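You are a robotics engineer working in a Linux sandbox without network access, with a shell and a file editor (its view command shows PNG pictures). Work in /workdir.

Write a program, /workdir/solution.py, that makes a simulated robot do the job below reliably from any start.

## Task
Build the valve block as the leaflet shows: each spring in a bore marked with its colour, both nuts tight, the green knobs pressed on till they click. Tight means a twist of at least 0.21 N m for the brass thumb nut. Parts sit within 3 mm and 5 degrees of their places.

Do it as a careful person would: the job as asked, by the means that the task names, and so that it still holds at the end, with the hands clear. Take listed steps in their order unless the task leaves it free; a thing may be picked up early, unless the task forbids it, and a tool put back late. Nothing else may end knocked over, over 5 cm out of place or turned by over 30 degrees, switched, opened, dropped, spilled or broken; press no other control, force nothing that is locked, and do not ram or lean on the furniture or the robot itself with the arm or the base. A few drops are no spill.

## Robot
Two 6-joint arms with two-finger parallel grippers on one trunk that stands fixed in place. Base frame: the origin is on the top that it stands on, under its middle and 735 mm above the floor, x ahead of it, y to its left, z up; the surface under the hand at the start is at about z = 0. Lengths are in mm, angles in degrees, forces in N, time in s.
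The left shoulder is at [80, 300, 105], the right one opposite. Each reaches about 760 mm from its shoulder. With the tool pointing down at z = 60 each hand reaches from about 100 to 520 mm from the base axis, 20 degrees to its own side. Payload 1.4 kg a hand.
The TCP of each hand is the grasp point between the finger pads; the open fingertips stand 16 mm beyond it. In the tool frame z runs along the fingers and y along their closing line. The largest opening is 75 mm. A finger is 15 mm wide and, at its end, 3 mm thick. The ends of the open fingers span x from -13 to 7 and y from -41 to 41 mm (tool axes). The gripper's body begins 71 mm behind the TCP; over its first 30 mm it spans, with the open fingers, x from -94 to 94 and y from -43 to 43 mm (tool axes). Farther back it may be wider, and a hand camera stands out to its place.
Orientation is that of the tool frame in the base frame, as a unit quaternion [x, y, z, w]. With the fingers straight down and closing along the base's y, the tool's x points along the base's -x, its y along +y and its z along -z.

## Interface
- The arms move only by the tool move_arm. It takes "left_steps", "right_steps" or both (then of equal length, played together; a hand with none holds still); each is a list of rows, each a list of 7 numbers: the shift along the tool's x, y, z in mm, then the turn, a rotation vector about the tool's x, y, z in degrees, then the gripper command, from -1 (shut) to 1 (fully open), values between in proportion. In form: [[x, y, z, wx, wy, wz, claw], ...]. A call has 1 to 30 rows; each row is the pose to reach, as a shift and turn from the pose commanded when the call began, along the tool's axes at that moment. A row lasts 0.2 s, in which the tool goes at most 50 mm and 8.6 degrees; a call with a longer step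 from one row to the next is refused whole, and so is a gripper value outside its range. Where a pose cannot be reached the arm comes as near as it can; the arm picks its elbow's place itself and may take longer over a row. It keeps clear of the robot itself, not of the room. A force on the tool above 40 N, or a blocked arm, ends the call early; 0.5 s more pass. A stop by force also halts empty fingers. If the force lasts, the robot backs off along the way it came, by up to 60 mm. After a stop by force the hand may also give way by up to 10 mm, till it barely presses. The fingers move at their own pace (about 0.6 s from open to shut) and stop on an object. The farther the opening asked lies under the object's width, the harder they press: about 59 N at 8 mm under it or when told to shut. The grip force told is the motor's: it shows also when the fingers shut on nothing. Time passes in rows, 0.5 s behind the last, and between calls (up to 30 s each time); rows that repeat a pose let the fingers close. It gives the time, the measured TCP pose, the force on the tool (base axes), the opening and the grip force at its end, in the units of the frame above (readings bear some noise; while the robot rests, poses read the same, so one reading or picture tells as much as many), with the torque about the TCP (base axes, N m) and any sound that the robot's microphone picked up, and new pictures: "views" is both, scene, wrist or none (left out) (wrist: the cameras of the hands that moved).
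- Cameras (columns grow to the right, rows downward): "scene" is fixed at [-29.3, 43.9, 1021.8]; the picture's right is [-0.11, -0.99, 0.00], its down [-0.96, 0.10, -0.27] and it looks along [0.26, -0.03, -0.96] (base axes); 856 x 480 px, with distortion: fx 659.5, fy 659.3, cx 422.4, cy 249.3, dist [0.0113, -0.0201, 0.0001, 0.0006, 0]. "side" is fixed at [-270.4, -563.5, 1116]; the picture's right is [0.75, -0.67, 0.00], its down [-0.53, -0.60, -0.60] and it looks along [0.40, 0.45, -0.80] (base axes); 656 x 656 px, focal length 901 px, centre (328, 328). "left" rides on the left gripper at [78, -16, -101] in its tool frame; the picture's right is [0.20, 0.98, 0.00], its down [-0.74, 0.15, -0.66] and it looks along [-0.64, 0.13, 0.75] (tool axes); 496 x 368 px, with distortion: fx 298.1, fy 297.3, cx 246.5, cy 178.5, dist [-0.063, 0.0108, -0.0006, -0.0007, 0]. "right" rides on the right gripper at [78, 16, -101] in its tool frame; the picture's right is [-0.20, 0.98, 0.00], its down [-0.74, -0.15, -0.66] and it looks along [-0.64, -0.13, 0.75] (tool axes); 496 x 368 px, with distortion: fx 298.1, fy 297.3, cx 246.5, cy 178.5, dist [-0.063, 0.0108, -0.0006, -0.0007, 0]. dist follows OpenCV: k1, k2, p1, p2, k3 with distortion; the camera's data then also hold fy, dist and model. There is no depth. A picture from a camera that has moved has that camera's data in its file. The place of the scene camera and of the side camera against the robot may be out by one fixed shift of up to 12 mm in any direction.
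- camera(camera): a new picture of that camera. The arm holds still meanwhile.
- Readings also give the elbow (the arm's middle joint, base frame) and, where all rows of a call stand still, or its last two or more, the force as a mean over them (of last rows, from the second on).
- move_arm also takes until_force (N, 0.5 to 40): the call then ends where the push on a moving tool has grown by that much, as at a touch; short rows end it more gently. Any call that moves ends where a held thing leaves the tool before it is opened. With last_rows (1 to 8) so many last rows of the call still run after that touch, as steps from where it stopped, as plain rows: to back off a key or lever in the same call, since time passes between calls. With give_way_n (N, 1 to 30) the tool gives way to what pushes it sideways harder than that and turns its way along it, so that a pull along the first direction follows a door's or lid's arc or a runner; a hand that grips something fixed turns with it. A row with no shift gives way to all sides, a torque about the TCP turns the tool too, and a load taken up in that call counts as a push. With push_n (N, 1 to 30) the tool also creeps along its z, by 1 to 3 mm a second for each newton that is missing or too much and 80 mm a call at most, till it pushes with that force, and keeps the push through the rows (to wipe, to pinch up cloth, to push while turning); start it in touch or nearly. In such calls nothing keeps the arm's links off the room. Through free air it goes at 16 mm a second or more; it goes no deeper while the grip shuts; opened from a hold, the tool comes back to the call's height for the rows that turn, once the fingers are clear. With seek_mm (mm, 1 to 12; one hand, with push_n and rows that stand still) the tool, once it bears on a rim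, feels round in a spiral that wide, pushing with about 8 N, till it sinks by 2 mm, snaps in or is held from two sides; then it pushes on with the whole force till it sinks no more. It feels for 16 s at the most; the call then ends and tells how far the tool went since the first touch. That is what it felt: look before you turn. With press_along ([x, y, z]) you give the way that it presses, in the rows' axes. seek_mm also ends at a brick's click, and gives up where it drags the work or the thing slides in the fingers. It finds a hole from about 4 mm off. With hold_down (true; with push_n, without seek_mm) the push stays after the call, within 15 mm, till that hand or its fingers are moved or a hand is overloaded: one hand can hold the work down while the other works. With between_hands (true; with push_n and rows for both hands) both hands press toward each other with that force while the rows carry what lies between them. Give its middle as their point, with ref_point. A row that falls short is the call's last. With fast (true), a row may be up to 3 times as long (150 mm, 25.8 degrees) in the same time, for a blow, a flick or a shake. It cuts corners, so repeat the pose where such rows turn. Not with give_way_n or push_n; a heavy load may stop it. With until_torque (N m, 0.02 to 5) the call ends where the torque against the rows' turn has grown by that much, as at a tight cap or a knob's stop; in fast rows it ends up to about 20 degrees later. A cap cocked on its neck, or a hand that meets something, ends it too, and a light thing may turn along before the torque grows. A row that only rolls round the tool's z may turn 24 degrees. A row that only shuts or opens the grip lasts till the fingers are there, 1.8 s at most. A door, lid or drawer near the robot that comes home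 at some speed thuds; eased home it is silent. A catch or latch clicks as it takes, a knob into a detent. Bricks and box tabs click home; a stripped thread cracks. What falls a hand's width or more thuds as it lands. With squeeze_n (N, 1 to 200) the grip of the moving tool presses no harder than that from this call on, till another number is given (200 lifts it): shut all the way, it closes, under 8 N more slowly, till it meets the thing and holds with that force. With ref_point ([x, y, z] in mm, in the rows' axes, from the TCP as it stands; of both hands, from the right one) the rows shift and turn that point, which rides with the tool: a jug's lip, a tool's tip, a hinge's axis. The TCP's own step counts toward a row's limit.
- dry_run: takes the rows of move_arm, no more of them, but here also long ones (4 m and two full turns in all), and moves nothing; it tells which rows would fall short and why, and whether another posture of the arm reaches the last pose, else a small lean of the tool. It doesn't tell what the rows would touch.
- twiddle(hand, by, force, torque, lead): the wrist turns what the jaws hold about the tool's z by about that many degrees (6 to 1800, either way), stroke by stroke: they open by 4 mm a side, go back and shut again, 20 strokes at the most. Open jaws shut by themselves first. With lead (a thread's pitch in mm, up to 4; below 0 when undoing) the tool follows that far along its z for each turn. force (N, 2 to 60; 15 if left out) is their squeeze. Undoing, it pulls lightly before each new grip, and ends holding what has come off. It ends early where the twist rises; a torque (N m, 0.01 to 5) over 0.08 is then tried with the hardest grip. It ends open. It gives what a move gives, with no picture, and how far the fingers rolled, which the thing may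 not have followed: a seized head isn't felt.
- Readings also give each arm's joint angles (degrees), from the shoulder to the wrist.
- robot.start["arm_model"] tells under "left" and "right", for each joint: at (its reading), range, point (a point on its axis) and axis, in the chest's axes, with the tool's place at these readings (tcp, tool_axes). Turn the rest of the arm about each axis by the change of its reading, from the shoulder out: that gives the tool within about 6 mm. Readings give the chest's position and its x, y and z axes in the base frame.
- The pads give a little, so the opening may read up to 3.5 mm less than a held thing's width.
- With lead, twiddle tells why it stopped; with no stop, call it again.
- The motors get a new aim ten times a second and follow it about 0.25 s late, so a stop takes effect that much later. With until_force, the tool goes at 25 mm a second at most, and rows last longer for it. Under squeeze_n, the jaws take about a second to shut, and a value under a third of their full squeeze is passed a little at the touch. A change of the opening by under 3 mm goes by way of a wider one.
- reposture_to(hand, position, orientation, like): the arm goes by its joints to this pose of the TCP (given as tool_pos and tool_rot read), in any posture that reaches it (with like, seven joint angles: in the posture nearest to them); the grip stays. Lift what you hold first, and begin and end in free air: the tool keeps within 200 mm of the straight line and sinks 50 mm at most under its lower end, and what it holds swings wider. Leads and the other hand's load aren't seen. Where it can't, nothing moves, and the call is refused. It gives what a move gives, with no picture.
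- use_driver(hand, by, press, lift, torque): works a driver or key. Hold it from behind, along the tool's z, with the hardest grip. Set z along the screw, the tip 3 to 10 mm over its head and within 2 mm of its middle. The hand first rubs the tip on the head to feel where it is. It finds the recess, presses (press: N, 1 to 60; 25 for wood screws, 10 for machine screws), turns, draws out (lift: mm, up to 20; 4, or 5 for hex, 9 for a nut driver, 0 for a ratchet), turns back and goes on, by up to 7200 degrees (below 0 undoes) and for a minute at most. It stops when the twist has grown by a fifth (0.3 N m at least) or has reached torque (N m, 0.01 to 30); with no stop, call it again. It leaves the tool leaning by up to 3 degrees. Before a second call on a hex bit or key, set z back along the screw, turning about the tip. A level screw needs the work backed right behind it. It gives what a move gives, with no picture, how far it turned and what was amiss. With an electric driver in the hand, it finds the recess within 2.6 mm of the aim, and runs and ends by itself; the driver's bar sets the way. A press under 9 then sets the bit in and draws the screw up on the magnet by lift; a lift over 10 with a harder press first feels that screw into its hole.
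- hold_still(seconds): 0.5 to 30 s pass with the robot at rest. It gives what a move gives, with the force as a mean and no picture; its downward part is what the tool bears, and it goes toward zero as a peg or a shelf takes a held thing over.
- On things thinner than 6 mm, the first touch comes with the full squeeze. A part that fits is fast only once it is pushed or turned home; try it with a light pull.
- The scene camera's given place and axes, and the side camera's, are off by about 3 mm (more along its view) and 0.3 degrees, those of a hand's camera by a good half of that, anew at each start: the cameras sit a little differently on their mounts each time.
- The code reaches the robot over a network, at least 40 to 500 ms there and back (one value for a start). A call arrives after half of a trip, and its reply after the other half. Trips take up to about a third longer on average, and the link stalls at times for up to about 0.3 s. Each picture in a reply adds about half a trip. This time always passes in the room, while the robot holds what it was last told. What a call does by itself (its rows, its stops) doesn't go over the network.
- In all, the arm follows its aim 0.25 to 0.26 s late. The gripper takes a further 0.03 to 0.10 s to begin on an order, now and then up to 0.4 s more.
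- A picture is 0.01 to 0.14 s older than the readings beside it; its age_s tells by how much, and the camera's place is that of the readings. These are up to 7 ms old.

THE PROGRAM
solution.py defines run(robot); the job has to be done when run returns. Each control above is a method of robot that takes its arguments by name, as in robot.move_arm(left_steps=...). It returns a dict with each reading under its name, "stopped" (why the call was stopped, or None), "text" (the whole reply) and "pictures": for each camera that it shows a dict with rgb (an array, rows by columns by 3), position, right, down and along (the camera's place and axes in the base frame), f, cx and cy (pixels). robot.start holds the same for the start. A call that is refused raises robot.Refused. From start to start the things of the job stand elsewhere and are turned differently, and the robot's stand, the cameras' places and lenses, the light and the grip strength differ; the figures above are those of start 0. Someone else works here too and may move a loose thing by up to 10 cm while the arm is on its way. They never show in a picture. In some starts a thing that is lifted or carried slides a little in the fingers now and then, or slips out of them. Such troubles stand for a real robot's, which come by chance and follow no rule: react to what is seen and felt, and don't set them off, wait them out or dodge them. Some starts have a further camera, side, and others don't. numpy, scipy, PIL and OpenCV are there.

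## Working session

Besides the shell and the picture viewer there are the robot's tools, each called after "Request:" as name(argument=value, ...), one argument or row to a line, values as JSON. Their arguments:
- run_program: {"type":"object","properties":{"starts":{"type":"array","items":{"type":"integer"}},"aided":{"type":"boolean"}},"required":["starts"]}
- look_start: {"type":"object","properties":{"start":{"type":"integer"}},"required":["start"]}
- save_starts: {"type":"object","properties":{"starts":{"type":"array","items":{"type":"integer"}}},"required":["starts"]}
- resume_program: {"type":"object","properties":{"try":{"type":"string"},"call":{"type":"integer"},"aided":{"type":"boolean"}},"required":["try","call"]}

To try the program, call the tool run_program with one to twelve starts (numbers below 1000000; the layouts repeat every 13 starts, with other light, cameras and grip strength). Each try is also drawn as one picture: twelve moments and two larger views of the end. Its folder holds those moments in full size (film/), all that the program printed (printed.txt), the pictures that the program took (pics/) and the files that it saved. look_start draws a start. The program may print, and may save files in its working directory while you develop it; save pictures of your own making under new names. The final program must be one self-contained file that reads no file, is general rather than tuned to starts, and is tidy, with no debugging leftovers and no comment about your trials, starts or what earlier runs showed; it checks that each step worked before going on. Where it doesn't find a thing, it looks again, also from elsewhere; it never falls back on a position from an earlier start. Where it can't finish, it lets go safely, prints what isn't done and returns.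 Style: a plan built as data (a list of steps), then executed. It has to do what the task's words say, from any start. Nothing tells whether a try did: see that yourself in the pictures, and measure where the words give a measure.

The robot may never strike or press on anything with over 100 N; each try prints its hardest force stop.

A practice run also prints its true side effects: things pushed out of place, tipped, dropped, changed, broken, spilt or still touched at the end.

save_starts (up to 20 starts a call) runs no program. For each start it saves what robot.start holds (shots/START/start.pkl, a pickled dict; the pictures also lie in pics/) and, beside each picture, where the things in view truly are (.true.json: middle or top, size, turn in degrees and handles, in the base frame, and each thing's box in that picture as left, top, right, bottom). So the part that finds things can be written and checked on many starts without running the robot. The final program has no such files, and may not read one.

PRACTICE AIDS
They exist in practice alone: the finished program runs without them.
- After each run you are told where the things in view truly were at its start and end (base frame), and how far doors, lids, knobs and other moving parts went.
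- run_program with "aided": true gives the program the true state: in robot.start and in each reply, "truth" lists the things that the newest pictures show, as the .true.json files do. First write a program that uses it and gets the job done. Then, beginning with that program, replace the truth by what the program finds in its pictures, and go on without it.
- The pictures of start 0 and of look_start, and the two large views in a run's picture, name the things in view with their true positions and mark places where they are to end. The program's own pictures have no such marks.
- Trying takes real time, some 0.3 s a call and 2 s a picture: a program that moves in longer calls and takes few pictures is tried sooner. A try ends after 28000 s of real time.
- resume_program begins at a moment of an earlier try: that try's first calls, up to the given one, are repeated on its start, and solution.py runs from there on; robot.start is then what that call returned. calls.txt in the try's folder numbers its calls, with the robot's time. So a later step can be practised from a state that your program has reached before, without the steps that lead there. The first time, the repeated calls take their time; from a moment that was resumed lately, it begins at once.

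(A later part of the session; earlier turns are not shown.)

```bash
cd /workdir && cat src/d_*.py src/e_*.py src/f_*.py src/g_*.py
```

```text
# ---------------------------------------------------------------- one arm

FRICTION_BAND = np.radians([0.22, 0.55, 0.48, 0.3, 0.33, 0.35])
JOINT_STIFFNESS = np.array([80.0, 80.0, 80.0, 10.0, 10.0, 10.0]) * 1000


class Trouble(Exception):
    """A step did not work."""


class Arm:
    """Keeps the commanded pose and maps between true poses and what the motors read."""

    def __init__(self, robot, hand):
        self.robot, self.hand = robot, hand
        self.offset, self.stand = np.zeros(6), frame()
        self.first_mount = self.mount = self.find_mount(robot.start)
        self.command = read_pose(robot.start, hand)
        self.lead, self.sag = np.zeros(6), np.zeros(6)
        self.opening = FULL_OPENING
        self.gain = 1.0
        self.held, self.grip = None, None
        self.heard = ""
        self.take_readings(robot.start)

    def find_mount(self, reply):
        """The camera's true place in the tool frame, from how the open fingers show in its picture."""
        picture = reply["pictures"][self.hand]
        given = inv(read_pose(reply, self.hand)) @ View(picture).pose
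        fit = fit_outline(View(picture, given), lambda eye: finger_outline(reply[self.hand + "_width"], eye), frame(),
                          (3, 3, 3, 0.002, 0.002, 0.002), (10, 7, 4, 2.5, 2))
        return inv(fit.pose) @ given if fit.share > 0.5 else given

    def take_readings(self, reply):
        pose, angles = read_pose(reply, self.hand), read_joints(self.hand, reply[self.hand + "_joint angles"])
        pose[:3, :3] = rot(0.6 * gap(pose, forward(self.hand, angles))[3:]) @ pose[:3, :3]
        q = inverse(self.hand, pose)
        self.read = angles if q is None else angles + wrap(q - angles)
        self.width = reply[self.hand + "_width"]
        self.heard += " " + reply["heard"] if reply.get("heard") else ""
        self.reply = reply

    @property
    def q(self):
        return self.read + self.offset

    @property
    def pose(self):
        return self.pose_at(self.q)

    def pose_at(self, q):
        return self.stand @ forward(self.hand, q + flex(q))

    def solve(self, F, margin=0.025):
        """True joint angles for a true pose, or None if the joints don't allow it."""
        q = inverse(self.hand, inv(self.stand) @ F)
        return q - flex(q) if q is not None and joint_margin(q - flex(q) - self.offset) > margin else None

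    def lifted(self, F, rise):
        """True joint angles for the tool so far above F, leaning outward as little as the wrist needs."""
        axis = unit(np.cross(F[:3, 3] - arm_base(self.hand), UP))
        postures = (self.solve(nudge(F, np.r_[0, 0, rise, lean * axis])) for lean in np.arange(0, 0.6, 0.03))
        return next((q for q in postures if q is not None), None)

    def line(self, goal, step=15.0, start=None):
        """Joint angles along the straight way to a pose."""
        start = self.pose if start is None else start
        d = gap(start, goal)
        n = int(max(norm(d[:3]) / step, norm(d[3:]) / (step * 0.004))) + 1
        path = [self.solve(nudge(start, d * k / n), 0.0) for k in range(1, n + 1)]
        return None if any(q is None for q in path) else path

    def sweep(self, goal, start=None, pace=1.0):
        """Joint angles along the joints' own way to a posture, eased at both ends."""
        start = self.q if start is None else start
        poses = [forward(self.hand, start + (goal - start) * t) for t in np.linspace(0, 1, 9)]
        steps = np.array([gap(a, b) for a, b in zip(poses, poses[1:])])
        size = 8 / pace * max(np.linalg.norm(steps[:, :3], axis=1).max() / 36, np.linalg.norm(steps[:, 3:], axis=1).max() / 0.105)
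        shares = np.ones(int(size) + 1) if size < 1.5 else np.r_[0.5, np.ones(int(size)), 0.5]
        return [start + (goal - start) * t for t in np.cumsum(shares) / shares.sum()]

    def balls(self, width=None, part=None, grip=None):
        """The hand, and the part that it holds or would hold, as balls in the tool frame."""
        part, grip = (self.held, self.grip) if part is None else (part, grip)
        balls = hand_balls(self.hand, max(self.width, self.opening) if width is None else width)
        if part is None:
            return balls
        load = part.balls()
        return np.vstack([balls, np.c_[apply(grip, load[:, :3]), load[:, 3]]])

    def aim(self, q, push=0.0):
        """What to tell the motors so that the soft, rubbing joints go to q and press down by push."""
        spring = jacobian(self.hand, q)[2] * ((self.held.weight if self.held else 0.0) - push) / JOINT_STIFFNESS
        aim = q - self.offset + self.sag + FRICTION_BAND * self.lead + spring
        return forward(self.hand, np.clip(aim, JOINT_LOW + 0.002, JOINT_HIGH - 0.002))

    def aims(self, path, push):
        out, last = [], self.q
        for q, force in zip(path, np.broadcast_to(push, len(path))):
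            self.lead = np.clip(self.lead + (q - last) / 0.002, -1, 1)
            out.append(self.aim(q, force))
            last = q
        return out

    def play(self, poses, look=False, **options):
        """Sends poses as the motors are to read them; gives the last reply."""
        rows, last = [], self.command
        for pose in poses:
            d = gap(last, pose)
            n = int(max(norm(d[:3]) / 47, norm(d[3:]) / 0.14)) + 1
            rows += [nudge(last, d * k / n) for k in range(1, n + 1)]
            last = pose
        claw = 2 * self.opening / FULL_OPENING - 1
        while rows:
            n = 1
            while n < min(30, len(rows)) and norm(gap(self.command, rows[n])[3:]) < 2.6:
                n += 1
            part, rows = rows[:n], rows[n:]
            steps = [inv(self.command) @ pose for pose in part]
            steps = [[float(a) for a in (*D[:3, 3], *np.degrees(rot_vec(D[:3, :3])), claw)] for D in steps]
            views = "wrist" if look and not rows else "none"
            reply = self.robot.move_arm(**{self.hand + "_steps": steps}, views=views, **options)
            self.take_readings(reply)
            self.command = part[-1]
            stopped = reply["stopped"] or "out of reach" in reply["text"] and "out of reach"
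            if stopped:
                self.regain_command()
            if self.held and self.width < 0.85 * self.held.kind.width - 2:
                part, self.held = self.held, None
                raise Trouble("the %s slipped out of the %s hand" % (part.kind.name, self.hand))
            if stopped:
                raise Trouble("the %s arm was stopped: %s" % (self.hand, stopped))
        return self.reply

    def regain_command(self):
        """After the robot has moved by itself, sets its commanded pose to where the tool stands."""
        self.command, self.lead = forward(self.hand, self.read), np.zeros(6)
        try:
            self.take_readings(self.robot.reposture_to(
                hand=self.hand, position=[float(a) for a in self.command[:3, 3]],
                orientation=[float(a) for a in Rotation.from_matrix(self.command[:3, :3]).as_quat()]))
        except self.robot.Refused:
            pass

    def follow(self, path, push=0.0, look=False, rest=False, **options):
        """Moves along a path of true joint angles. With rest, the motors end without strain; with look, gives the
        picture at the end."""
        if path is None:
            raise Trouble("the %s arm cannot go that way" % self.hand)
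        aims = self.aims(path, push)
        if look or rest:
            self.lead = np.zeros(6)
            aims += [aims[-1], self.aim(path[-1])]
        reply = self.play(aims, look, **options)
        return self.view(reply["pictures"][self.hand]) if look else None

    def reach(self, *goals, step=7.0, look=False):
        """Goes straight from goal to goal through free air, and learns from its miss how the joints sag."""
        path, start = [], self.pose
        for goal in goals:
            leg = self.line(goal, step, start)
            if leg is None:
                raise Trouble("the %s arm cannot go that way" % self.hand)
            path, start = path + leg, goal
        view = self.follow(path, look=look, rest=True)
        self.sag = np.clip(self.sag + 0.3 * np.clip(path[-1] - self.q, -0.005, 0.005), -0.008, 0.008)
        return view

    def centre(self, goal, point, lever=0.0, within=0.6):
        """Small turns of the wrist alone bring a point of the tool (and, by that lever, its heading) over its goal."""
        for _ in range(3):
            miss = np.r_[(apply(goal, point) - apply(self.pose, point))[:2], gap(self.pose, goal)[5]]
            if norm(miss * (1, 1, lever)) < within:
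                break
            J = jacobian(self.hand, self.q)[:, 3:]
            J[:3] += np.cross(J[3:].T, self.pose[:3, :3] @ point).T
            turn = np.r_[0, 0, 0, np.clip(np.linalg.solve(J[[0, 1, 5]], miss * (1, 1, lever > 0)), -0.02, 0.02)]
            self.follow([self.q + turn], rest=True)

    def rise(self, by, look=False):
        """Lifts the tool straight up."""
        start = self.pose
        path = [self.lifted(start, z) for z in np.linspace(0, by, int(by / 9) + 2)[1:]]
        return self.follow([q for q in path if q is not None] or None, look=look)

    def twist(self):
        """The clockwise twist that the tool gives, in N m: as the last joint strains, and as the robot reckons it."""
        strain = self.read[5] - inverse(self.hand, self.command)[5]
        return (strain - FRICTION_BAND[5]) * JOINT_STIFFNESS[5] / 1000, self.reply[self.hand + "_torque"][2]

    def grasp(self, squeeze):
        self.opening = 0.0
        self.play([self.command], squeeze_n=float(squeeze))

    def open(self, width):
        self.opening = min(width, FULL_OPENING)
        self.play([self.command])

    def look(self):
        reply = self.robot.camera(camera=self.hand)
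        return self.view(reply["pictures"][self.hand])

    def view(self, picture):
        view = View(picture, self.pose @ self.mount)
        view.arm, view.read = self, self.read
        view.free = gripper_mask(view, self.mount, self.width)
        if self.held:
            view.hide(apply(self.pose @ self.grip, self.held.balls()[:, :3]))
        self.gain = view.balance(self.gain)
        return view
# ---------------------------------------------------------------- the valve body
# Its frame lies in the middle of its top face, x along the row of bores, z up.

BODY_HEIGHT = 50.0
HALF_LENGTH, HALF_WIDTH = 116.0, 25.0
BORES = (np.arange(4) - 1.5) * 38.0
STUDS, STUD_HEIGHT = (-100.0, 100.0), 32.0
TOP_MARKS = np.array([(x, y, 0.0) for x in BORES for y in (-19.5, 19.5)])
ACROSS = np.array([0.0, 1.0, 0.0])


def plate_edges(outline, z, channel, sign, weight=1.0):
    for s in (1, -1):
        outline.line((-112, s * HALF_WIDTH, z), (112, s * HALF_WIDTH, z), (0, s, 0), 28, channel, sign, weight=weight)
        outline.line((s * HALF_LENGTH, -22, z), (s * HALF_LENGTH, 22, z), (s, 0, 0), 10, channel, sign, weight=weight)
    return outline


def body_outline(colours, covered=False):
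    outline = Outline()
    for x, colour in zip(BORES, colours):
        for s in (1, -1):
            outline.patch((x, s * 25.1, -10), (12, 0, 0), (0, 0, 6.2), 8, 4, colour, -1, face=s * ACROSS)
            if not covered:
                outline.patch((x, s * 19.5, 0), (12, 0, 0), (0, 3.5, 0), 8, 3, colour, -1)
    return outline


def coloured_spots(view):
    spots = [(centre, "red") for centre, _, _ in blobs(view.channel("redness") * view.free > 0.22, 14, 4000)]
    return spots + [(centre, "blue") for centre, _, _ in blobs(view.channel("blueness") * view.free > 0.14, 14, 4000)]


def search_body(view):
    """Looks for the two rows of colour marks anywhere in a picture; gives the body's fit and its bores' colours."""
    spots = coloured_spots(view)
    if len(spots) < 8:
        return None
    uv, names = np.array([s[0] for s in spots]), np.array([s[1] for s in spots])
    flat = view.on_plane(uv, BODY_HEIGHT)[:, :2] @ (1, 1j)
    model, found = TOP_MARKS[:, :2] @ (1, 1j), {}
    for i, j in zip(*np.nonzero((np.abs(np.abs(flat[:, None] - flat) - 39) < 12) & (names[:, None] == names))):
        expected = flat[i] + (model - model[2]) * (flat[j] - flat[i]) / 39j
        for _ in range(3):
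            apart = np.abs(expected[:, None] - flat)
            pick, close = apart.argmin(1), apart.min(1) < 13
            if close.sum() < 5:
                break
            basis = np.c_[TOP_MARKS[:, :2], np.ones(8)]
            expected = basis @ np.linalg.lstsq(basis[close], flat[pick[close]], rcond=None)[0]
        if close.all() and len(set(pick)) == 8 and (names[pick[::2]] == names[pick[1::2]]).all():
            found[tuple(pick)] = None
    best = None
    for pick in map(list, found):
        middle, along = flat[pick].mean(), flat[pick[6:]].sum() - flat[pick[:2]].sum()
        start = frame(rot_z(np.angle(along)), (middle.real, middle.imag, BODY_HEIGHT))
        start = fit_points(view, TOP_MARKS, uv[pick], start, (60, 60, 60, 0.2, 0.2, 0.3))
        colours = [str(name) for name in names[pick[::2]]]
        fit = fit_outline(view, body_outline(colours), start, (30, 30, 30, 0.15, 0.15, 0.2), (3, 2.5, 2))
        if fit.count > 120 and tilt_of(fit.pose) < 0.4 and (best is None or fit.count > best[0].count):
            best = fit, colours
    return best
# ---------------------------------------------------------------- calibrating the arms on what they see
# An arm's errors: six joint offsets, the shift (3) and tilt (2) of its stand, and the shift and turn of its camera.

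JOINT_PLAY = np.radians([0.1, 0.06, 0.06, 0.08, 0.08, 0.25])
ARM_DOUBT = np.r_[np.radians([1.2, 1, 1.2, 4, 2, 4]), 1.5, 2, 1.5, np.radians([0.9, 1.2]), 0.35, 0.35, 0.35, np.radians([0.25] * 3)]
ERRORS = len(ARM_DOUBT)
STANDS_DIFFER = math.radians(0.5)


class Sighting:
    """A thing that stands level, as fitted in one picture; kept in the camera's frame."""

    def __init__(self, view, thing, fit):
        R = np.kron(np.eye(2), view.pose[:3, :3])
        self.view, self.thing, self.seen = view, thing, inv(view.pose) @ fit.pose
        self.doubt = np.linalg.inv(R.T @ fit.info @ R + np.diag([1e-4] * 3 + [0.1] * 3))


def arm_effects(arm, read, point):
    """How a thing at point seems to move with each of the arm's errors."""
    F, points, axes = chain(arm.hand, read + arm.offset)
    R, point, level = F[:3, :3].T, apply(inv(arm.stand), point), np.eye(2, 3)
    return np.vstack([np.hstack([np.cross(axes, point - points), axes]), np.eye(3, 6), np.hstack([np.cross(level, point), level]),
                      np.hstack([R, 0 * R]), np.hstack([np.cross(R, point - apply(F, arm.mount[:3, 3])), R])]).T


def replace_view(view):
    view.pose = view.arm.pose_at(view.read + view.arm.offset) @ view.arm.mount


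def arms_prior(arms):
    """Readings are about right in place, though not in angle, where the hand hangs straight ahead of its shoulder;
    and the two stands lean about alike."""
    W = np.zeros((2 * ERRORS, 2 * ERRORS))
    for k, arm in enumerate(arms.values()):
        home = tool_down(arm_base(arm.hand) + (320, 0, 0), 0.0)
        A = np.eye(ERRORS)
        A[6:9, :11] = arm_effects(arm, inverse(arm.hand, home) - arm.offset, home[:3, 3])[:3, :11]
        W[k * ERRORS:(k + 1) * ERRORS, k * ERRORS:(k + 1) * ERRORS] = A.T * ARM_DOUBT ** -2.0 @ A
    apart = (np.eye(2, 2 * ERRORS, 9) - np.eye(2, 2 * ERRORS, ERRORS + 9)) / STANDS_DIFFER
    W += apart.T @ apart
    return W, -W @ np.concatenate([np.r_[a.offset, gap(frame(), a.stand)[:5], gap(a.first_mount, a.mount)] for a in arms.values()])


def calibrate(arms, sightings):
    """Adjusts the arms' errors and the things' places until all sightings agree."""
    things = list(dict.fromkeys(s.thing for s in sightings))
    own, size = 2 * ERRORS, 2 * ERRORS + 3 * len(things)
    for turn in range(10):
        H, g = 1e-5 * np.eye(size), np.zeros(size)
        H[:own, :own], g[:own] = arms_prior(arms)
        for s in sightings:
            replace_view(s.view)
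            seen, R = s.view.pose @ s.seen, np.kron(np.eye(2), s.view.pose[:3, :3])
            effects = arm_effects(s.view.arm, s.view.read, seen[:3, 3])
            W = np.linalg.inv(R @ s.doubt @ R.T + effects[:, :6] * JOINT_PLAY ** 2 @ effects[:, :6].T
                              + np.diag([0.05] * 3 + [1e-6] * 3))
            miss, J = gap(seen, s.thing.pose), np.zeros((6, size))
            k, n = ERRORS * HANDS.index(s.view.arm.hand), own + 3 * things.index(s.thing)
            J[:, k:k + ERRORS], J[[0, 1, 5], [n, n + 1, n + 2]] = effects, -1
            if turn > 3:
                W = W / (1 + miss @ W @ miss / 12)
            H, g = H + J.T @ W @ J, g + J.T @ W @ miss
        x = np.linalg.solve(H, g)
        for arm, change in zip(arms.values(), x[:own].reshape(2, ERRORS)):
            arm.offset, arm.mount = arm.offset + change[:6], nudge(arm.mount, change[11:])
            arm.stand = nudge(arm.stand, np.r_[change[6:11], 0])
        for thing, change in zip(things, x[own:].reshape(-1, 3)):
            thing.pose = nudge(thing.pose, np.r_[change[:2], 0, 0, 0, change[2]])
# ---------------------------------------------------------------- searching the bench

class Grid:
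    """Cells on the bench between two corners."""

    def __init__(self, low, high, cell):
        self.low, self.cell = np.array(low, float), cell
        self.x, self.y = (np.arange(a, b, cell) for a, b in zip(low, high))
        self.shape = (len(self.x), len(self.y))

    def points(self, z, window=(slice(None), slice(None))):
        return np.stack(np.broadcast_arrays(self.x[window[0], None], self.y[None, window[1]], float(z)), -1)

    def index(self, P):
        return tuple(np.clip(np.round((P[..., k] - self.low[k]) / self.cell), 0, self.shape[k] - 1).astype(int) for k in (0, 1))

    def window(self, view):
        """The cells that a picture may show, no more than 55 degrees from straight below its camera."""
        w, h = view.size
        eye = view.pose[:3, 3]
        corners = view.on_plane(np.array([(0, 0), (w, 0), (0, h), (w, h), (w / 2, 0)], float), 0.0)
        corners = np.clip(np.vstack([corners, eye]), eye - 1.43 * eye[2], eye + 1.43 * eye[2])
        return tuple(slice(a, b + 1) for a, b in zip(self.index(corners.min(0)), self.index(corners.max(0))))


class Plane:
    """A picture laid onto a level plane, for taking means over rings."""

    def __init__(self, view, grid, window, z):
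        self.view, self.grid, self.window, self.z = view, grid, window, z
        rows, columns = (w.stop - w.start for w in window)
        x, y = (grid.low[k] + grid.cell * (window[k].start + 4 * np.arange(-(-n // 4)) + 1.5) for k, n in enumerate((rows, columns)))
        coarse = view.project(np.stack(np.broadcast_arrays(x[:, None], y, float(z)), -1)).astype(np.float32)
        self.uv = cv2.resize(coarse, None, fx=4, fy=4, interpolation=cv2.INTER_LINEAR)[:rows, :columns]
        self.seen, self.laid = self.lay(view.free), {}

    def at(self, z):
        return Plane(self.view, self.grid, self.window, z)

    def lay(self, image):
        return cv2.remap(image, self.uv, None, cv2.INTER_LINEAR)

    def mean(self, channel, inner, outer, power=1):
        """The mean of a channel over a ring about each cell; what the picture does not show counts as usual."""
        if channel not in self.laid:
            image = self.view.channel(channel)
            self.laid[channel] = np.where(self.seen > 0.9, self.lay(image), np.median(image[:180:6, ::6]))
        r = np.arange(-int(outer / self.grid.cell), int(outer / self.grid.cell) + 1) * self.grid.cell
        r = np.hypot(r[:, None], r)
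        kernel = np.clip(np.minimum(r - inner + 3 * (inner == 0), outer - r) / self.grid.cell + 0.5, 0, 1)
        return cv2.filter2D(self.laid[channel] ** power, -1, (kernel / kernel.sum()).astype(np.float32))

    def scatter(self, channel, inner, outer):
        return np.sqrt(np.maximum(self.mean(channel, inner, outer, 2) - self.mean(channel, inner, outer) ** 2, 0))


def least(*terms):
    return np.clip(np.minimum.reduce(terms), 0, 1)


def liner_score(top):
    rim, warmth = top.mean("sheen", 8.5, 11), top.mean("warmth", 8.5, 11)
    return least((rim - top.mean("sheen", 0, 6)) / 25, (rim - top.mean("sheen", 14, 17)) / 12,
                 (top.mean("warmth", 14, 17) - warmth) / 22, (26 - warmth) / 10)


def knob_score(top):
    green, around = top.mean("greenness", 0, 8), top.mean("greenness", 16, 20)
    return least(green / 0.1, (green - around) / 0.15, 2 - 3 * top.scatter("greenness", 0, 8) / np.maximum(green, 1e-3))


def nut_score(top):
    brass = top.mean("brassness", 6, 10.5)
    return least((brass - top.mean("brassness", 17, 20)) / 0.12, 2 - 5 * top.scatter("brassness", 6, 10.5) / np.maximum(brass, 1e-3),
                 2 - top.scatter("brassness", 17, 20) / 0.03)


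def spring_score(top, channel, level):
    middle = top.at(top.z - 6)
    colour, around = middle.mean(channel, 0, 6), middle.mean(channel, 14, 18)
    return least((colour - level) / 0.1, (colour - around) / 0.15, 2 - middle.scatter(channel, 14, 18) / 0.05)


def spool_score(top):
    planes = [top.at(top.z - drop) for drop in (4, 20, 36)]
    return least(*[(plane.mean("brassness", 0, 3) - 0.11) / 0.06 for plane in planes],
                 (top.at(top.z - 48).mean("cork", 11, 16) + planes[0].mean("wood", 9, 14)) / 0.4)


def mosaic(views, grid, z, channel):
    """Per cell: the sum of a channel over the pictures, and how many of them show the cell."""
    total, count = np.zeros(grid.shape, np.float32), np.zeros(grid.shape, np.float32)
    for view in views:
        window = grid.window(view)
        plane = Plane(view, grid, window, z)
        total[window] += plane.lay(view.channel(channel)) * plane.seen
        count[window] += plane.seen
    return total, count


def search_plate(image, grid):
    """The best places for a plate's shape in a map of its colour: a list of (score, x, y, yaw)."""
    r = np.arange(-int(135 / grid.cell), int(135 / grid.cell) + 1) * grid.cell
    best, yaws = np.zeros(grid.shape, np.float32), np.zeros(grid.shape)
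    for yaw in np.radians(np.arange(0, 180, 3)):
        along = np.abs(r[:, None] * math.cos(yaw) + r * math.sin(yaw))
        across = np.abs(r * math.cos(yaw) - r[:, None] * math.sin(yaw))
        inside = (along < HALF_LENGTH - 2) & (across < HALF_WIDTH - 2) & ((across > 12) | (along > 70))
        around = (along < HALF_LENGTH + 14) & (across < HALF_WIDTH + 14) & ((along > HALF_LENGTH + 4) | (across > HALF_WIDTH + 4))
        score = cv2.filter2D(image, -1, (inside / inside.sum() - 1.5 * around / around.sum()).astype(np.float32),
                             borderType=cv2.BORDER_REPLICATE)
        yaws[score > best] = yaw
        best = np.maximum(best, score)
    return [(score, x, y, yaws[grid.index(np.array([x, y]))]) for score, x, y in peaks(best, grid, 70.0, 0.12)[:3]]


def peaks(image, grid, apart, lowest):
    """The highest places of a map, so far apart: a list of (height, x, y)."""
    found, image = [], image.copy()
    while image.max() > lowest and len(found) < 20:
        i, j = np.unravel_index(image.argmax(), grid.shape)
        found.append((float(image[i, j]), grid.x[i], grid.y[j]))
        cv2.circle(image, (int(j), int(i)), int(apart / grid.cell), 0, -1)
    return found


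def search(views, grid, z, score, radius):
    """Where the pictures agree that a thing's top is, on the plane z: a list of (score, x, y), best first."""
    total, count = np.zeros(grid.shape, np.float32), np.zeros(grid.shape, np.float32)
    for view in views:
        window = grid.window(view)
        if min(w.stop - w.start for w in window) < 10:
            continue
        plane = Plane(view, grid, window, z)
        seen = cv2.erode(plane.seen, np.ones((int(1.6 * radius / grid.cell) | 1,) * 2)) > 0.99
        value = score(plane) * seen
        total[window] += (0.9 * cv2.dilate(value, np.ones((int(5 / grid.cell) | 1,) * 2)) + 0.1 * value) * seen
        count[window] += seen
    return peaks(cv2.GaussianBlur(total / (count + 0.3), (0, 0), 1.5 / grid.cell), grid, max(1.6 * radius, 15), 0.15)
```

```bash
cd /workdir && cat src/h_*.py src/i_*.py src/j_*.py
```

```text
# ---------------------------------------------------------------- the parts
# A part's frame lies in the middle of its foot, z up.

LINER_TOP, STEM_TOP = 2.0, 39.5


def liner_crown(eye):
    return Outline().circle((0, 0, 42.2), 7.95, 24, "light", 1).circle((0, 0, 42.2), 12.25, 30, "warmth", 1)


def liner_outline(eye):
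    front = ring(40)[ring(40) @ unit(eye * (1, 1, 0)) > 0.3]
    outline = liner_crown(eye)
    for z in (6.0, 22.0, 38.0):
        outline.add(12.5 * front + z * UP, UP, "light", DARK_LINE, front)
    return outline


def spool_crown(eye):
    return Outline().cylinder(eye, 39, 62.2, 3.6, "brass", ends=(False, True))


def spool_outline(eye):
    return Outline().cylinder(eye, 30, 62.2, 3.6, "brass", ends=(False, True))


def whole_spool_outline(eye):
    return spool_outline(eye).cylinder(eye, 0.8, 24.5, 7.4, "brass", ends=(True, False))


def gasket_outline(eye):
    outline = plate_edges(Outline(), 1.5, "red", -1)
    for x in BORES:
        outline.circle((x, 0, 1.5), 13.3, 24, "red", 1)
    for x in STUDS:
        outline.circle((x, 0, 1.5), 4.6, 12, "red", 1)
    return outline


def cover_crown(eye):
    return plate_edges(Outline(), 12.0, "sheen", -1)


def cover_outline(eye):
    outline = cover_crown(eye)
    for x in (*BORES, *STUDS):
        outline.circle((x, 0, 12.0), 5.9, 14, "light", 0)
    return outline


def nut_outline(eye):
    return Outline().cylinder(eye, 7, 15.5, 13.3, "brass")


def knob_outline(eye):
    return Outline().cylinder(eye, 0.3, 13.2, 10.75, "green")


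class Kind:
    """A kind of part.
    steps: (height of the top, radius) of each round section; a plate has none.
    rests: the heights at which its foot may wait. look: what it is searched by.
    outline, whole, crown: its edges as they show where it waits, in the hand, and once it is fitted.
    tips, squeeze: how far above its foot the fingertips hold it, and how hard.
    mouth, inside, release, home: the heights of its foot above the body's top where it meets its seat, where it has
    surely entered, where it is let go, and where it ends."""

    def __init__(self, name, height, weight, steps, rests, look, outline, tips, squeeze, mouth, inside, release, home,
                 whole=None, crown=None):
        self.name, self.height, self.weight, self.steps, self.rests, self.look = name, height, weight, steps, rests, look
        self.outline, self.whole, self.crown = outline, whole or outline, crown or outline
        self.tips, self.squeeze = tips, squeeze
        self.mouth, self.inside, self.release, self.home = mouth, inside, release, home
        self.radius = max(r for _, r in steps) if steps else HALF_WIDTH
        self.width = 2 * steps[-1][1] if steps else 2 * HALF_WIDTH


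def spring_kind(colour, level):
    return Kind(colour + " spring", 18.0, 0.0, [(18.0, 7.0)], (RACK_HEIGHT, 0.0), lambda top: spring_score(top, colour + "ness", level),
                lambda eye: Outline().cylinder(eye, 0.5, 16, 6.85, colour),
                tips=11.0, squeeze=35.0, mouth=LINER_TOP, inside=-5.0, release=-7.0, home=-42.0)


RACK_HEIGHT, REST_HEIGHT = 20.0, 14.0
KINDS = {kind.name: kind for kind in (
    Kind("liner", 44.0, 0.8, [(44.0, 12.5)], (0.0,), liner_score, liner_outline, crown=liner_crown,
         tips=28.0, squeeze=50.0, mouth=0.0, inside=-7.0, release=-22.0, home=-42.0),
    spring_kind("red", 0.15),
    spring_kind("blue", 0.0),
    Kind("spool", 63.0, 0.4, [(25.0, 7.5), (63.0, 3.5)], (5.0, 0.0), spool_score, spool_outline, whole=whole_spool_outline,
         crown=spool_crown, tips=40.0, squeeze=40.0, mouth=LINER_TOP, inside=-5.0, release=-22.0, home=-23.5),
    Kind("gasket", 2.0, 0.3, None, (REST_HEIGHT, 0.0), "orange", gasket_outline,
         tips=-2.5, squeeze=25.0, mouth=STUD_HEIGHT, inside=24.0, release=3.5, home=0.0),
    Kind("cover", 12.0, 3.6, None, (0.0, REST_HEIGHT + 2), "steel", cover_outline, crown=cover_crown,
         tips=2.5, squeeze=60.0, mouth=STEM_TOP, inside=25.0, release=2.5, home=2.0),
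    Kind("nut", 16.0, 0.5, [(16.0, 13.4)], (0.0,), lambda top: nut_score(top.at(top.z - 2)), nut_outline,
         tips=6.0, squeeze=40.0, mouth=STUD_HEIGHT, inside=25.0, release=20.0, home=20.3),
    Kind("knob", 15.0, 0.1, [(15.0, 11.0)], (0.0,), lambda top: knob_score(top.at(top.z - 6)), knob_outline,
         tips=3.0, squeeze=50.0, mouth=STEM_TOP, inside=33.0, release=30.0, home=30.0))}


class Part:
    """score: how sure it is that this is such a part; seat: its pose in the body's frame once it is fitted."""

    def __init__(self, kind, pose, score=1.0):
        self.kind, self.pose, self.score, self.weight = kind, pose, score, kind.weight
        self.seat = None

    @property
    def middle(self):
        return apply(self.pose, (0, 0, self.kind.height / 2))

    def solids(self):
        if not self.kind.steps:
            return [solid(self.pose @ shift(z=self.kind.height / 2), HALF_LENGTH, HALF_WIDTH, self.kind.height / 2)]
        return [solid(self.pose @ shift(z=top / 2), 0, 0, top / 2, radius) for top, radius in self.kind.steps]

    def balls(self):
        """Points on its skin, in its own frame, as balls of no size."""
        if self.kind.steps:
            points = np.vstack([ring(8) * radius + (0, 0, z) for top, radius in self.kind.steps for z in (0, top / 2, top)])
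        else:
            points = np.array([(x, y, z) for x in np.linspace(-HALF_LENGTH, HALF_LENGTH, 25)
                               for y in (-HALF_WIDTH, 0, HALF_WIDTH) for z in (0, self.kind.height)])
        return np.c_[points, np.zeros(len(points))]

    def lies_on(self, plate):
        local = apply(inv(plate.pose) @ self.pose, self.balls()[:, :3])
        over = (np.abs(local[:, :2]) < (HALF_LENGTH + 2, HALF_WIDTH + 2)).all(1)
        return bool(over.any()) and local[over, 2].mean() > plate.kind.height / 2


class Body:
    """The valve body, and the colour that each bore is marked with."""

    def __init__(self, pose, colours):
        self.pose, self.colours = pose, colours

    def solids(self):
        return [solid(self.pose @ shift(z=-BODY_HEIGHT / 2), HALF_LENGTH, HALF_WIDTH + 3, BODY_HEIGHT / 2)] + [
            solid(self.pose @ shift(x, 0, STUD_HEIGHT / 2), 0, 0, STUD_HEIGHT / 2, 4.0) for x in STUDS]


def fit_plate(kind, views, x, y, yaw):
    """A plate near that place as the pictures have it: lying flat, unless it is clearly propped up."""
    def fit(z, pitch, roll, spread):
        return fit_outline(views, kind.outline, frame(rot_z(yaw) @ rot_y(pitch) @ rot_x(roll), (x, y, z)), spread, (10, 7, 4, 2.5, 2))

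    flat = max((fit(z, 0, 0, (15, 15, 1, 0.002, 0.002, 0.1)) for z in kind.rests), key=lambda f: f.count)
    leans = [(8, 0, 0), (18, 0.15, 0), (18, -0.15, 0), (10, 0, 0.3), (10, 0, -0.3)]
    free = max((fit(*lean, (15, 15, 10, 0.15, 0.15, 0.1)) for lean in leans), key=lambda f: f.count)
    return flat if flat.count > 0.9 * free.count else free
# ---------------------------------------------------------------- the bench, and ways across it

BENCH = ((-130.0, -900.0), (720.0, 900.0))
STRANGER_HEIGHT = 55.0
ARM_PLATES = [solid(shift(*arm_base(hand)[:2], 2), 37, 102, 2) for hand in HANDS]


def disc(radius, cell):
    return cv2.getStructuringElement(cv2.MORPH_ELLIPSE, (2 * int(round(radius / cell)) + 1,) * 2)


class Bench:
    """What is known to stand on the bench: the body, the parts, and a height map of everything else."""

    def __init__(self, arms):
        self.arms, self.body, self.parts = arms, None, []
        self.grid = Grid(*BENCH, 5.0)
        self.bare = self.field = None

    def loose(self, name=None):
        return [part for part in self.parts if part.seat is None and name in (None, part.kind.name)]

    def fitted(self, name=None, x=None):
        return [part for part in self.parts if part.seat is not None and name in (None, part.kind.name) and x in (None, part.seat[0, 3])]

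    def assembly(self, eye, skip=None):
        """The outline of the body and of what shows of the parts in it."""
        outline = body_outline(self.body.colours, bool(self.fitted("gasket")))
        for part in self.fitted():
            name, x = part.kind.name, part.seat[0, 3]
            hidden = self.fitted("knob", x) if name == "spool" else self.fitted("cover") if name == "gasket" else False
            if part is not skip and not hidden and name in ("spool", "gasket", "cover", "knob"):
                outline.join(part.kind.crown(apply(inv(part.seat), eye)), part.seat)
        return outline

    def map_wood(self, views):
        wood = (mosaic(views, self.grid, 0.0, "wood")[0] > 0.7).astype(np.uint8)
        _, labels, stats, _ = cv2.connectedComponentsWithStats(cv2.erode(wood, np.ones((3, 3))), connectivity=4)
        self.bare = (cv2.dilate((labels == 1 + stats[1:, 4].argmax()).astype(np.uint8), np.ones((7, 7))) & wood) > 0

    def wood_round(self, x, y, radius):
        """The share of bare wood on a circle."""
        return float(self.bare[self.grid.index((x, y, 0) + radius * ring(32))].mean())

    def chart(self, views):
        """Whatever is neither bare wood nor a known thing gets a height: racks are low, small strangers taller,
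        and the large ones, leaflets among them, rise from their edge as steeply as a leaflet leans."""
        grid = self.grid
        cork, count = mosaic(views, grid, 16.0, "cork")
        cork = cv2.morphologyEx((cork > 0.5 * count + 0.01).astype(np.uint8), cv2.MORPH_CLOSE, disc(10, grid.cell))
        beside = cv2.dilate(self.bare.astype(np.uint8), disc(55, grid.cell)) > 0
        cork = (cork > 0) & ~self.bare & beside
        known = distances(grid.points(2.0).reshape(-1, 3), self.footprints()).reshape(grid.shape) < 13
        strange = ~self.bare & ~known & (cv2.dilate(cork.astype(np.uint8), disc(10, grid.cell)) == 0)
        strange = ndimage.binary_opening(strange, np.ones((2, 2))).astype(np.uint8)
        _, labels, stats, _ = cv2.connectedComponentsWithStats(strange)
        depth = (cv2.distanceTransform(strange, cv2.DIST_L2, 5) - 0.5) * grid.cell
        slope = np.minimum(1.9 * depth + 3, np.where(grid.x[:, None] > 380, 290, 110))
        height = np.where(stats[labels, 4] * grid.cell ** 2 > 200 ** 2, slope, STRANGER_HEIGHT) * strange
        rack = cv2.morphologyEx(cork.astype(np.uint8), cv2.MORPH_OPEN, disc(25, grid.cell))
        cork = cork * np.where(cv2.dilate(rack, disc(15, grid.cell)), RACK_HEIGHT, REST_HEIGHT)
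        for part in self.loose():
            if not part.kind.steps:
                local = np.abs(apply(inv(part.pose), grid.points(part.pose[2, 3])))
                cork[(local[..., 0] < 55) & (local[..., 1] < 55) & (cork == REST_HEIGHT) & (part.kind.name == "gasket")] = 0
                cork[(local[..., 0] < HALF_LENGTH + 5) & (local[..., 1] < HALF_WIDTH + 5)] = 0
        self.height = np.maximum(height, cork)
        levels = (np.arange(66) + 0.5) * grid.cell
        self.field = (ndimage.distance_transform_edt(levels > self.height[..., None]) - 0.5).astype(np.float32) * grid.cell

    def footprints(self):
        out = []
        for s in MAST[:1] + ARM_PLATES + [s for thing in [self.body] + self.parts for s in thing.solids()]:
            flat = solid(frame(rot_z(math.atan2(s[3], s[0])), (s[9], s[10], 0)), s[12], s[13], 50, s[15])
            out.append(flat)
        return out

    def bare_spots(self, clearance, every=5):
        """Places on bare wood with nothing within clearance."""
        cells = self.grid.points(0.0)[::every, ::every]
        spots = cells[cv2.distanceTransform(self.bare.astype(np.uint8), cv2.DIST_L2, 5)[::every, ::every] * self.grid.cell > clearance]
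        return spots[distances(spots, self.footprints()) > clearance]

    def obstacles(self, arm, skip=(), alone=False):
        """Everything solid; with alone, of the other arm only its foot."""
        other = self.arms["left" if arm.hand == "right" else "right"]
        things = [t for t in [self.body] + self.parts if t is not None and t not in skip and t is not arm.held]
        return np.array(MAST + ARM_PLATES + arm_solids(other.hand, other.q)[:1 if alone else None]
                        + [s for t in things for s in t.solids()])

    def from_strangers(self, points):
        if self.field is None:
            return points[:, 2] - 80.0
        cells = np.c_[points[:, :2] - self.grid.low, points[:, 2] - self.grid.cell / 2] / self.grid.cell
        above = np.maximum(points[:, 2] - self.field.shape[2] * self.grid.cell, 0)
        return ndimage.map_coordinates(self.field, cells.T, order=1, mode="nearest") + above

    def room(self, arm, q, balls, obstacles):
        """How far the arm at q, with these balls for its hand and load, stays from everything but the bare bench."""
        F, links = arm.pose_at(q), link_balls(arm.hand, q)
        P = np.vstack([apply(F, balls[:, :3]), apply(arm.stand, links[:, :3])])
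        radius = np.r_[balls[:, 3], links[:, 3]]
        if (P[:, 2] - radius).min() < 0.4:
            return -1.0
        own = distances(apply(inv(arm.stand), P[:len(balls)]), own_solids(arm.hand, q)) - balls[:, 3]
        return float(min((np.minimum(distances(P, obstacles), self.from_strangers(P)) - radius).min(), own.min()))

    def way(self, arm, goal, margin=18.0):
        """Joint angles along a free way to the posture goal, or None. It starts and ends straight up and down."""
        balls, obstacles = arm.balls(), self.obstacles(arm)

        def room(q):
            return min(self.room(arm, q, balls, obstacles), (apply(arm.pose_at(q), balls[:, :3])[:, 2] - balls[:, 3]).min() - 25)

        def climb(q):
            rungs, F = [q], arm.pose_at(q)
            while room(rungs[-1]) < margin and len(rungs) < 7:
                higher = arm.lifted(F, 15.0 * len(rungs))
                if higher is None or room(higher) < room(rungs[-1]) - 3:
                    break
                rungs.append(higher)
            return rungs

        def free(a, b):
            return all(room(q) >= min(margin, *[end - 2 + 0.15 * norm(gap(arm.pose_at(q), F) * (1, 1, 1, 80, 80, 80)) for end, F in ends])
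                       for q in arm.sweep(b, a, 0.5))

        def raised(q, by):
            tucked = np.r_[q[0], np.radians([-30, 20, 84]), q[4:]]
            q = q + by * np.radians([0, -10, -6, 0, 0, 0]) if by < 3 else tucked
            return np.clip(q, JOINT_LOW + arm.offset + 0.04, JOINT_HIGH + arm.offset - 0.04)

        up, down = climb(arm.q), climb(goal)
        a, b = up[-1], down[-1]
        ends = [(room(q), arm.pose_at(q)) for q in (a, b)]
        routes = [[], [raised((a + b) / 2, 1)], [raised(a, 1), raised(b, 1)], [raised(a, 2), raised(b, 2)],
                  [raised(a, 1), raised(a, 3), raised(b, 3), raised(b, 1)]]
        chance = np.random.default_rng(0)
        for k in range(200):
            pair = [raised(q + chance.normal(0, (0.25, 0.2, 0.2, 0.2, 0.3, 0.7)), chance.uniform(0, 3.5)) for q in (a, b)]
            routes.append([pair[:1], pair[1:], pair][k % 3])
        for vias in routes:
            stops = [a] + vias + [b]
            if all(room(q) > margin for q in vias) and all(map(free, stops, stops[1:])):
                return up[1:] + [q for p, r in zip(stops, stops[1:]) for q in arm.sweep(r, p)] + down[::-1]
        return None

    def viewpoints(self, arm, target, ranges, pitches=(0, 15, 30), margin=25.0):
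        """Free postures from which the hand's camera has a clear sight of target, a little ahead of the fingers."""
        balls, obstacles, found = arm.balls(), self.obstacles(arm), []
        eye = arm.mount[:3, 3]
        ray = unit(np.array([0.0, 0.0, 55.0]) - eye)
        for reach in ranges:
            for pitch in np.radians(pitches):
                for yaw in np.radians(np.arange(0, 360, 15)):
                    F = tool_down((0, 0, 0), yaw, pitch)
                    F[:3, 3] = target - apply(F, eye + reach * ray)
                    q = arm.solve(F, 0.05)
                    if q is not None and self.room(arm, q, balls, obstacles) > margin:
                        sight = target + np.outer(np.arange(45, reach, 12), unit(apply(F, eye) - target))
                        if distances(sight, obstacles).min() > 3:
                            found.append(q)
        return found
# ---------------------------------------------------------------- looking round

# Postures of the left arm in degrees, without its first joint; the right arm's are their mirror images.
WIDE, OUTWARD = (-2, 0, 82, -35, 105), (-8, 2, 84, 0, 0)
TUCKED, TUCKED_BACK = (-34, 26, 82, -36, 105), (-34, 26, 82, 36, -105)
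PARKED = (100, (-5, 8, 80, 0, 0))
ROUND = ([(turn, WIDE) for turn in (100, 70, 40, 10, -20, -45, -68)] + [(turn, OUTWARD) for turn in (-50, -15, 20, 55)]
         + [(turn, TUCKED) for turn in (-78, -45, -10, 30, 70, 115)] + [(turn, TUCKED_BACK) for turn in (15, 50, 85)])


def posture(arm, turn, rest):
    s = SIDE[arm.hand]
    return np.radians(np.array([turn, *rest]) * (s, 1, 1, 1, s, s)) + arm.offset


class Scout:
    """Finds the body and the parts with the hands' cameras, and calibrates the arms on them."""

    def __init__(self, bench):
        self.bench, self.arms = bench, bench.arms
        self.views, self.sightings = [], []

    def go(self, arm, goal, look=False):
        other = self.arms["left" if arm.hand == "right" else "right"]
        if np.abs(other.q - posture(other, *PARKED))[:3].max() > 0.35:
            self.park(other)
        return arm.follow(self.bench.way(arm, goal), look=look)

    def park(self, arm):
        arm.follow(self.bench.way(arm, posture(arm, *PARKED)))

    def stand_back(self):
        """From the starting pose, up and round to the side."""
        for arm in self.arms.values():
            arm.opening = 2.0
            arm.follow(arm.sweep(np.r_[arm.q[0], posture(arm, *PARKED)[1:]]) + arm.sweep(posture(arm, *PARKED), np.r_[arm.q[0], posture(arm, *PARKED)[1:]]))

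    def look_round(self, turned=0.0):
        """Each hand in turn passes high over its half of the bench."""
        self.views = []
        for arm in self.arms.values():
            arm.opening = 2.0
            self.views += [arm.follow(arm.sweep(posture(arm, turn + turned, rest)), look=True) for turn, rest in ROUND]
            arm.follow(arm.sweep(posture(arm, *PARKED)))

    def survey(self):
        self.stand_back()
        for turned in (0.0, 12.0, 6.0):
            self.look_round(turned)
            if sum(map(self.note_body, self.views)):
                break
        else:
            raise Trouble("the valve body is nowhere to be seen")
        self.adjust()
        self.take_stock()
        for arm in self.arms.values():
            self.study_body(arm)
            self.adjust()
        self.take_stock()

    def survey_again(self, turned):
        for arm in self.arms.values():
            self.park(arm)
        self.look_round(turned)
        self.take_stock()

    def note_body(self, view):
        """Searches a picture for the body, without help from earlier ones."""
        found = search_body(view)
        if found:
            fit, colours = found
            if self.bench.body is None:
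                self.bench.body = Body(frame(rot_z(yaw_of(fit.pose)), (*fit.pose[:2, 3], BODY_HEIGHT)), colours)
            if fit.pose[:3, 0] @ self.bench.body.pose[:3, 0] < 0:
                fit.pose = fit.pose @ frame(rot_z(math.pi))
            self.sightings.append(Sighting(view, self.bench.body, fit))
        return bool(found)

    def calibrated(self, arm):
        return any(s.view.arm is arm for s in self.sightings)

    def trusted_views(self):
        return [view for view in self.views if self.calibrated(view.arm)]

    def adjust(self):
        """Calibrates, fits the body anew in every picture that shows enough of it, and calibrates again."""
        body = self.bench.body
        calibrate(self.arms, self.sightings)
        views = self.trusted_views()
        self.sightings = [s for s in self.sightings if s.thing is not body]
        for view in views:
            replace_view(view)
            fit = fit_outline(view, body_outline(body.colours), body.pose, (8, 8, 8, 0.03, 0.03, 0.03))
            if fit.count > 50 and fit.share > 0.6:
                self.sightings.append(Sighting(view, body, fit))
        calibrate(self.arms, self.sightings)
        for view in self.views:
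            replace_view(view)

    def take_stock(self):
        """Lists the loose parts anew and charts the bench."""
        bench, views = self.bench, self.trusted_views()
        bench.map_wood(views)
        bench.parts = bench.fitted()
        for kind in KINDS.values():
            bench.parts += self.find_round(kind, views) if kind.steps else self.find_plate(kind, views)
        bench.chart(views)

    def find_round(self, kind, views):
        found = []
        for rest in kind.rests:
            for score, x, y in search(views, Grid(*BENCH, 2.0), rest + kind.height, kind.look, kind.radius):
                on_wood = self.bench.wood_round(x, y, kind.radius + 10) > 0.3
                apart = distances(np.array([(x, y, 25.0)]), self.bench.body.solids() + [s for p in found for s in p.solids()])[0]
                if score > 0.35 and apart > kind.radius - 3 and on_wood == (rest == 0) and self.bench.wood_round(x, y, 110) > 0.15:
                    found.append(Part(kind, shift(x, y, rest), score * (1.0 if rest == kind.rests[0] else 0.4)))
        return found

    def find_plate(self, kind, views):
        if self.bench.fitted(kind.name):
            return []
        grid = Grid(*BENCH, 4.0)
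        total, count = mosaic(views, grid, 16.0, kind.look)
        cells = grid.points(25.0)
        likely = cv2.dilate(self.bench.bare.astype(np.uint8), disc(45, self.bench.grid.cell))[self.bench.grid.index(cells)]
        likely[distances(cells.reshape(-1, 3), self.bench.body.solids()).reshape(grid.shape) < 5] = 0
        for _, x, y, yaw in search_plate(total / (count + 1e-3) * likely, grid):
            place = np.array([x, y, 10.0])
            near = sorted((v for v in views if v.sees(v.project(place))), key=lambda v: norm(v.pose[:3, 3] - place))[:6]
            fit = fit_plate(kind, near, x, y, yaw) if near else None
            if fit and fit.share > 0.45:
                return [Part(kind, fit.pose)]
        return []

    def close_looks(self, target, count=2):
        """Pictures of a place from nearby, from sides as far apart as can be had."""
        arms = sorted(filter(self.calibrated, self.arms.values()), key=lambda arm: norm(arm_base(arm.hand) - target))
        for arm, reach in itertools.product(arms, (220, 300)):
            arm.opening = 2.0
            choice = self.bench.viewpoints(arm, target, (reach,), (0, 15, 30))
            if choice:
                eyes = np.array([(arm.pose_at(q) @ arm.mount)[:3, 3] for q in choice])
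                chosen = [int(np.argmax(np.linalg.norm(eyes - eyes.mean(0), axis=1)))]
                while len(chosen) < count:
                    chosen.append(int(np.argmax(np.linalg.norm(eyes[:, None] - eyes[chosen], axis=2).min(1))))
                return [self.go(arm, choice[k], look=True) for k in chosen]
        raise Trouble("no hand can look at that place")

    def examine(self, plate):
        """Finds how a plate lies from close by."""
        fit = fit_plate(plate.kind, self.close_looks(plate.middle), *plate.pose[:2, 3], yaw_of(plate.pose))
        print("  examine", plate.kind.name, round(fit.share, 2), fit.pose[:3, 3], np.degrees([yaw_of(fit.pose), *np.arcsin(fit.pose[2, :2])]))  #dev
        if fit.share < 0.45 or norm((fit.pose - plate.pose)[:2, 3]) > 15:
            raise Trouble("the %s is not where it was" % plate.kind.name)
        plate.pose = fit.pose

    def study_body(self, arm, count=6):
        """Close looks at the body from postures as unlike each other as can be had."""
        target = self.bench.body.pose[:3, 3]
        for ranges in ((210,), (300,), (400,), (480,)):
            choice = self.bench.viewpoints(arm, target, ranges, (0, 15, 30), 40.0)
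            if len(choice) >= 3:
                break
        chosen = []
        while choice and len(chosen) < count:
            apart = [min([norm((q - p) * (2, 2, 2, 2, 2, 1)) for p in chosen] or [abs(q[5])]) for q in choice]
            chosen.append(choice.pop(int(np.argmax(apart))))
        for q in sorted(chosen, key=lambda q: -q[5] * SIDE[arm.hand]):
            self.views.append(self.go(arm, q, look=True))
            self.note_body(self.views[-1])
```

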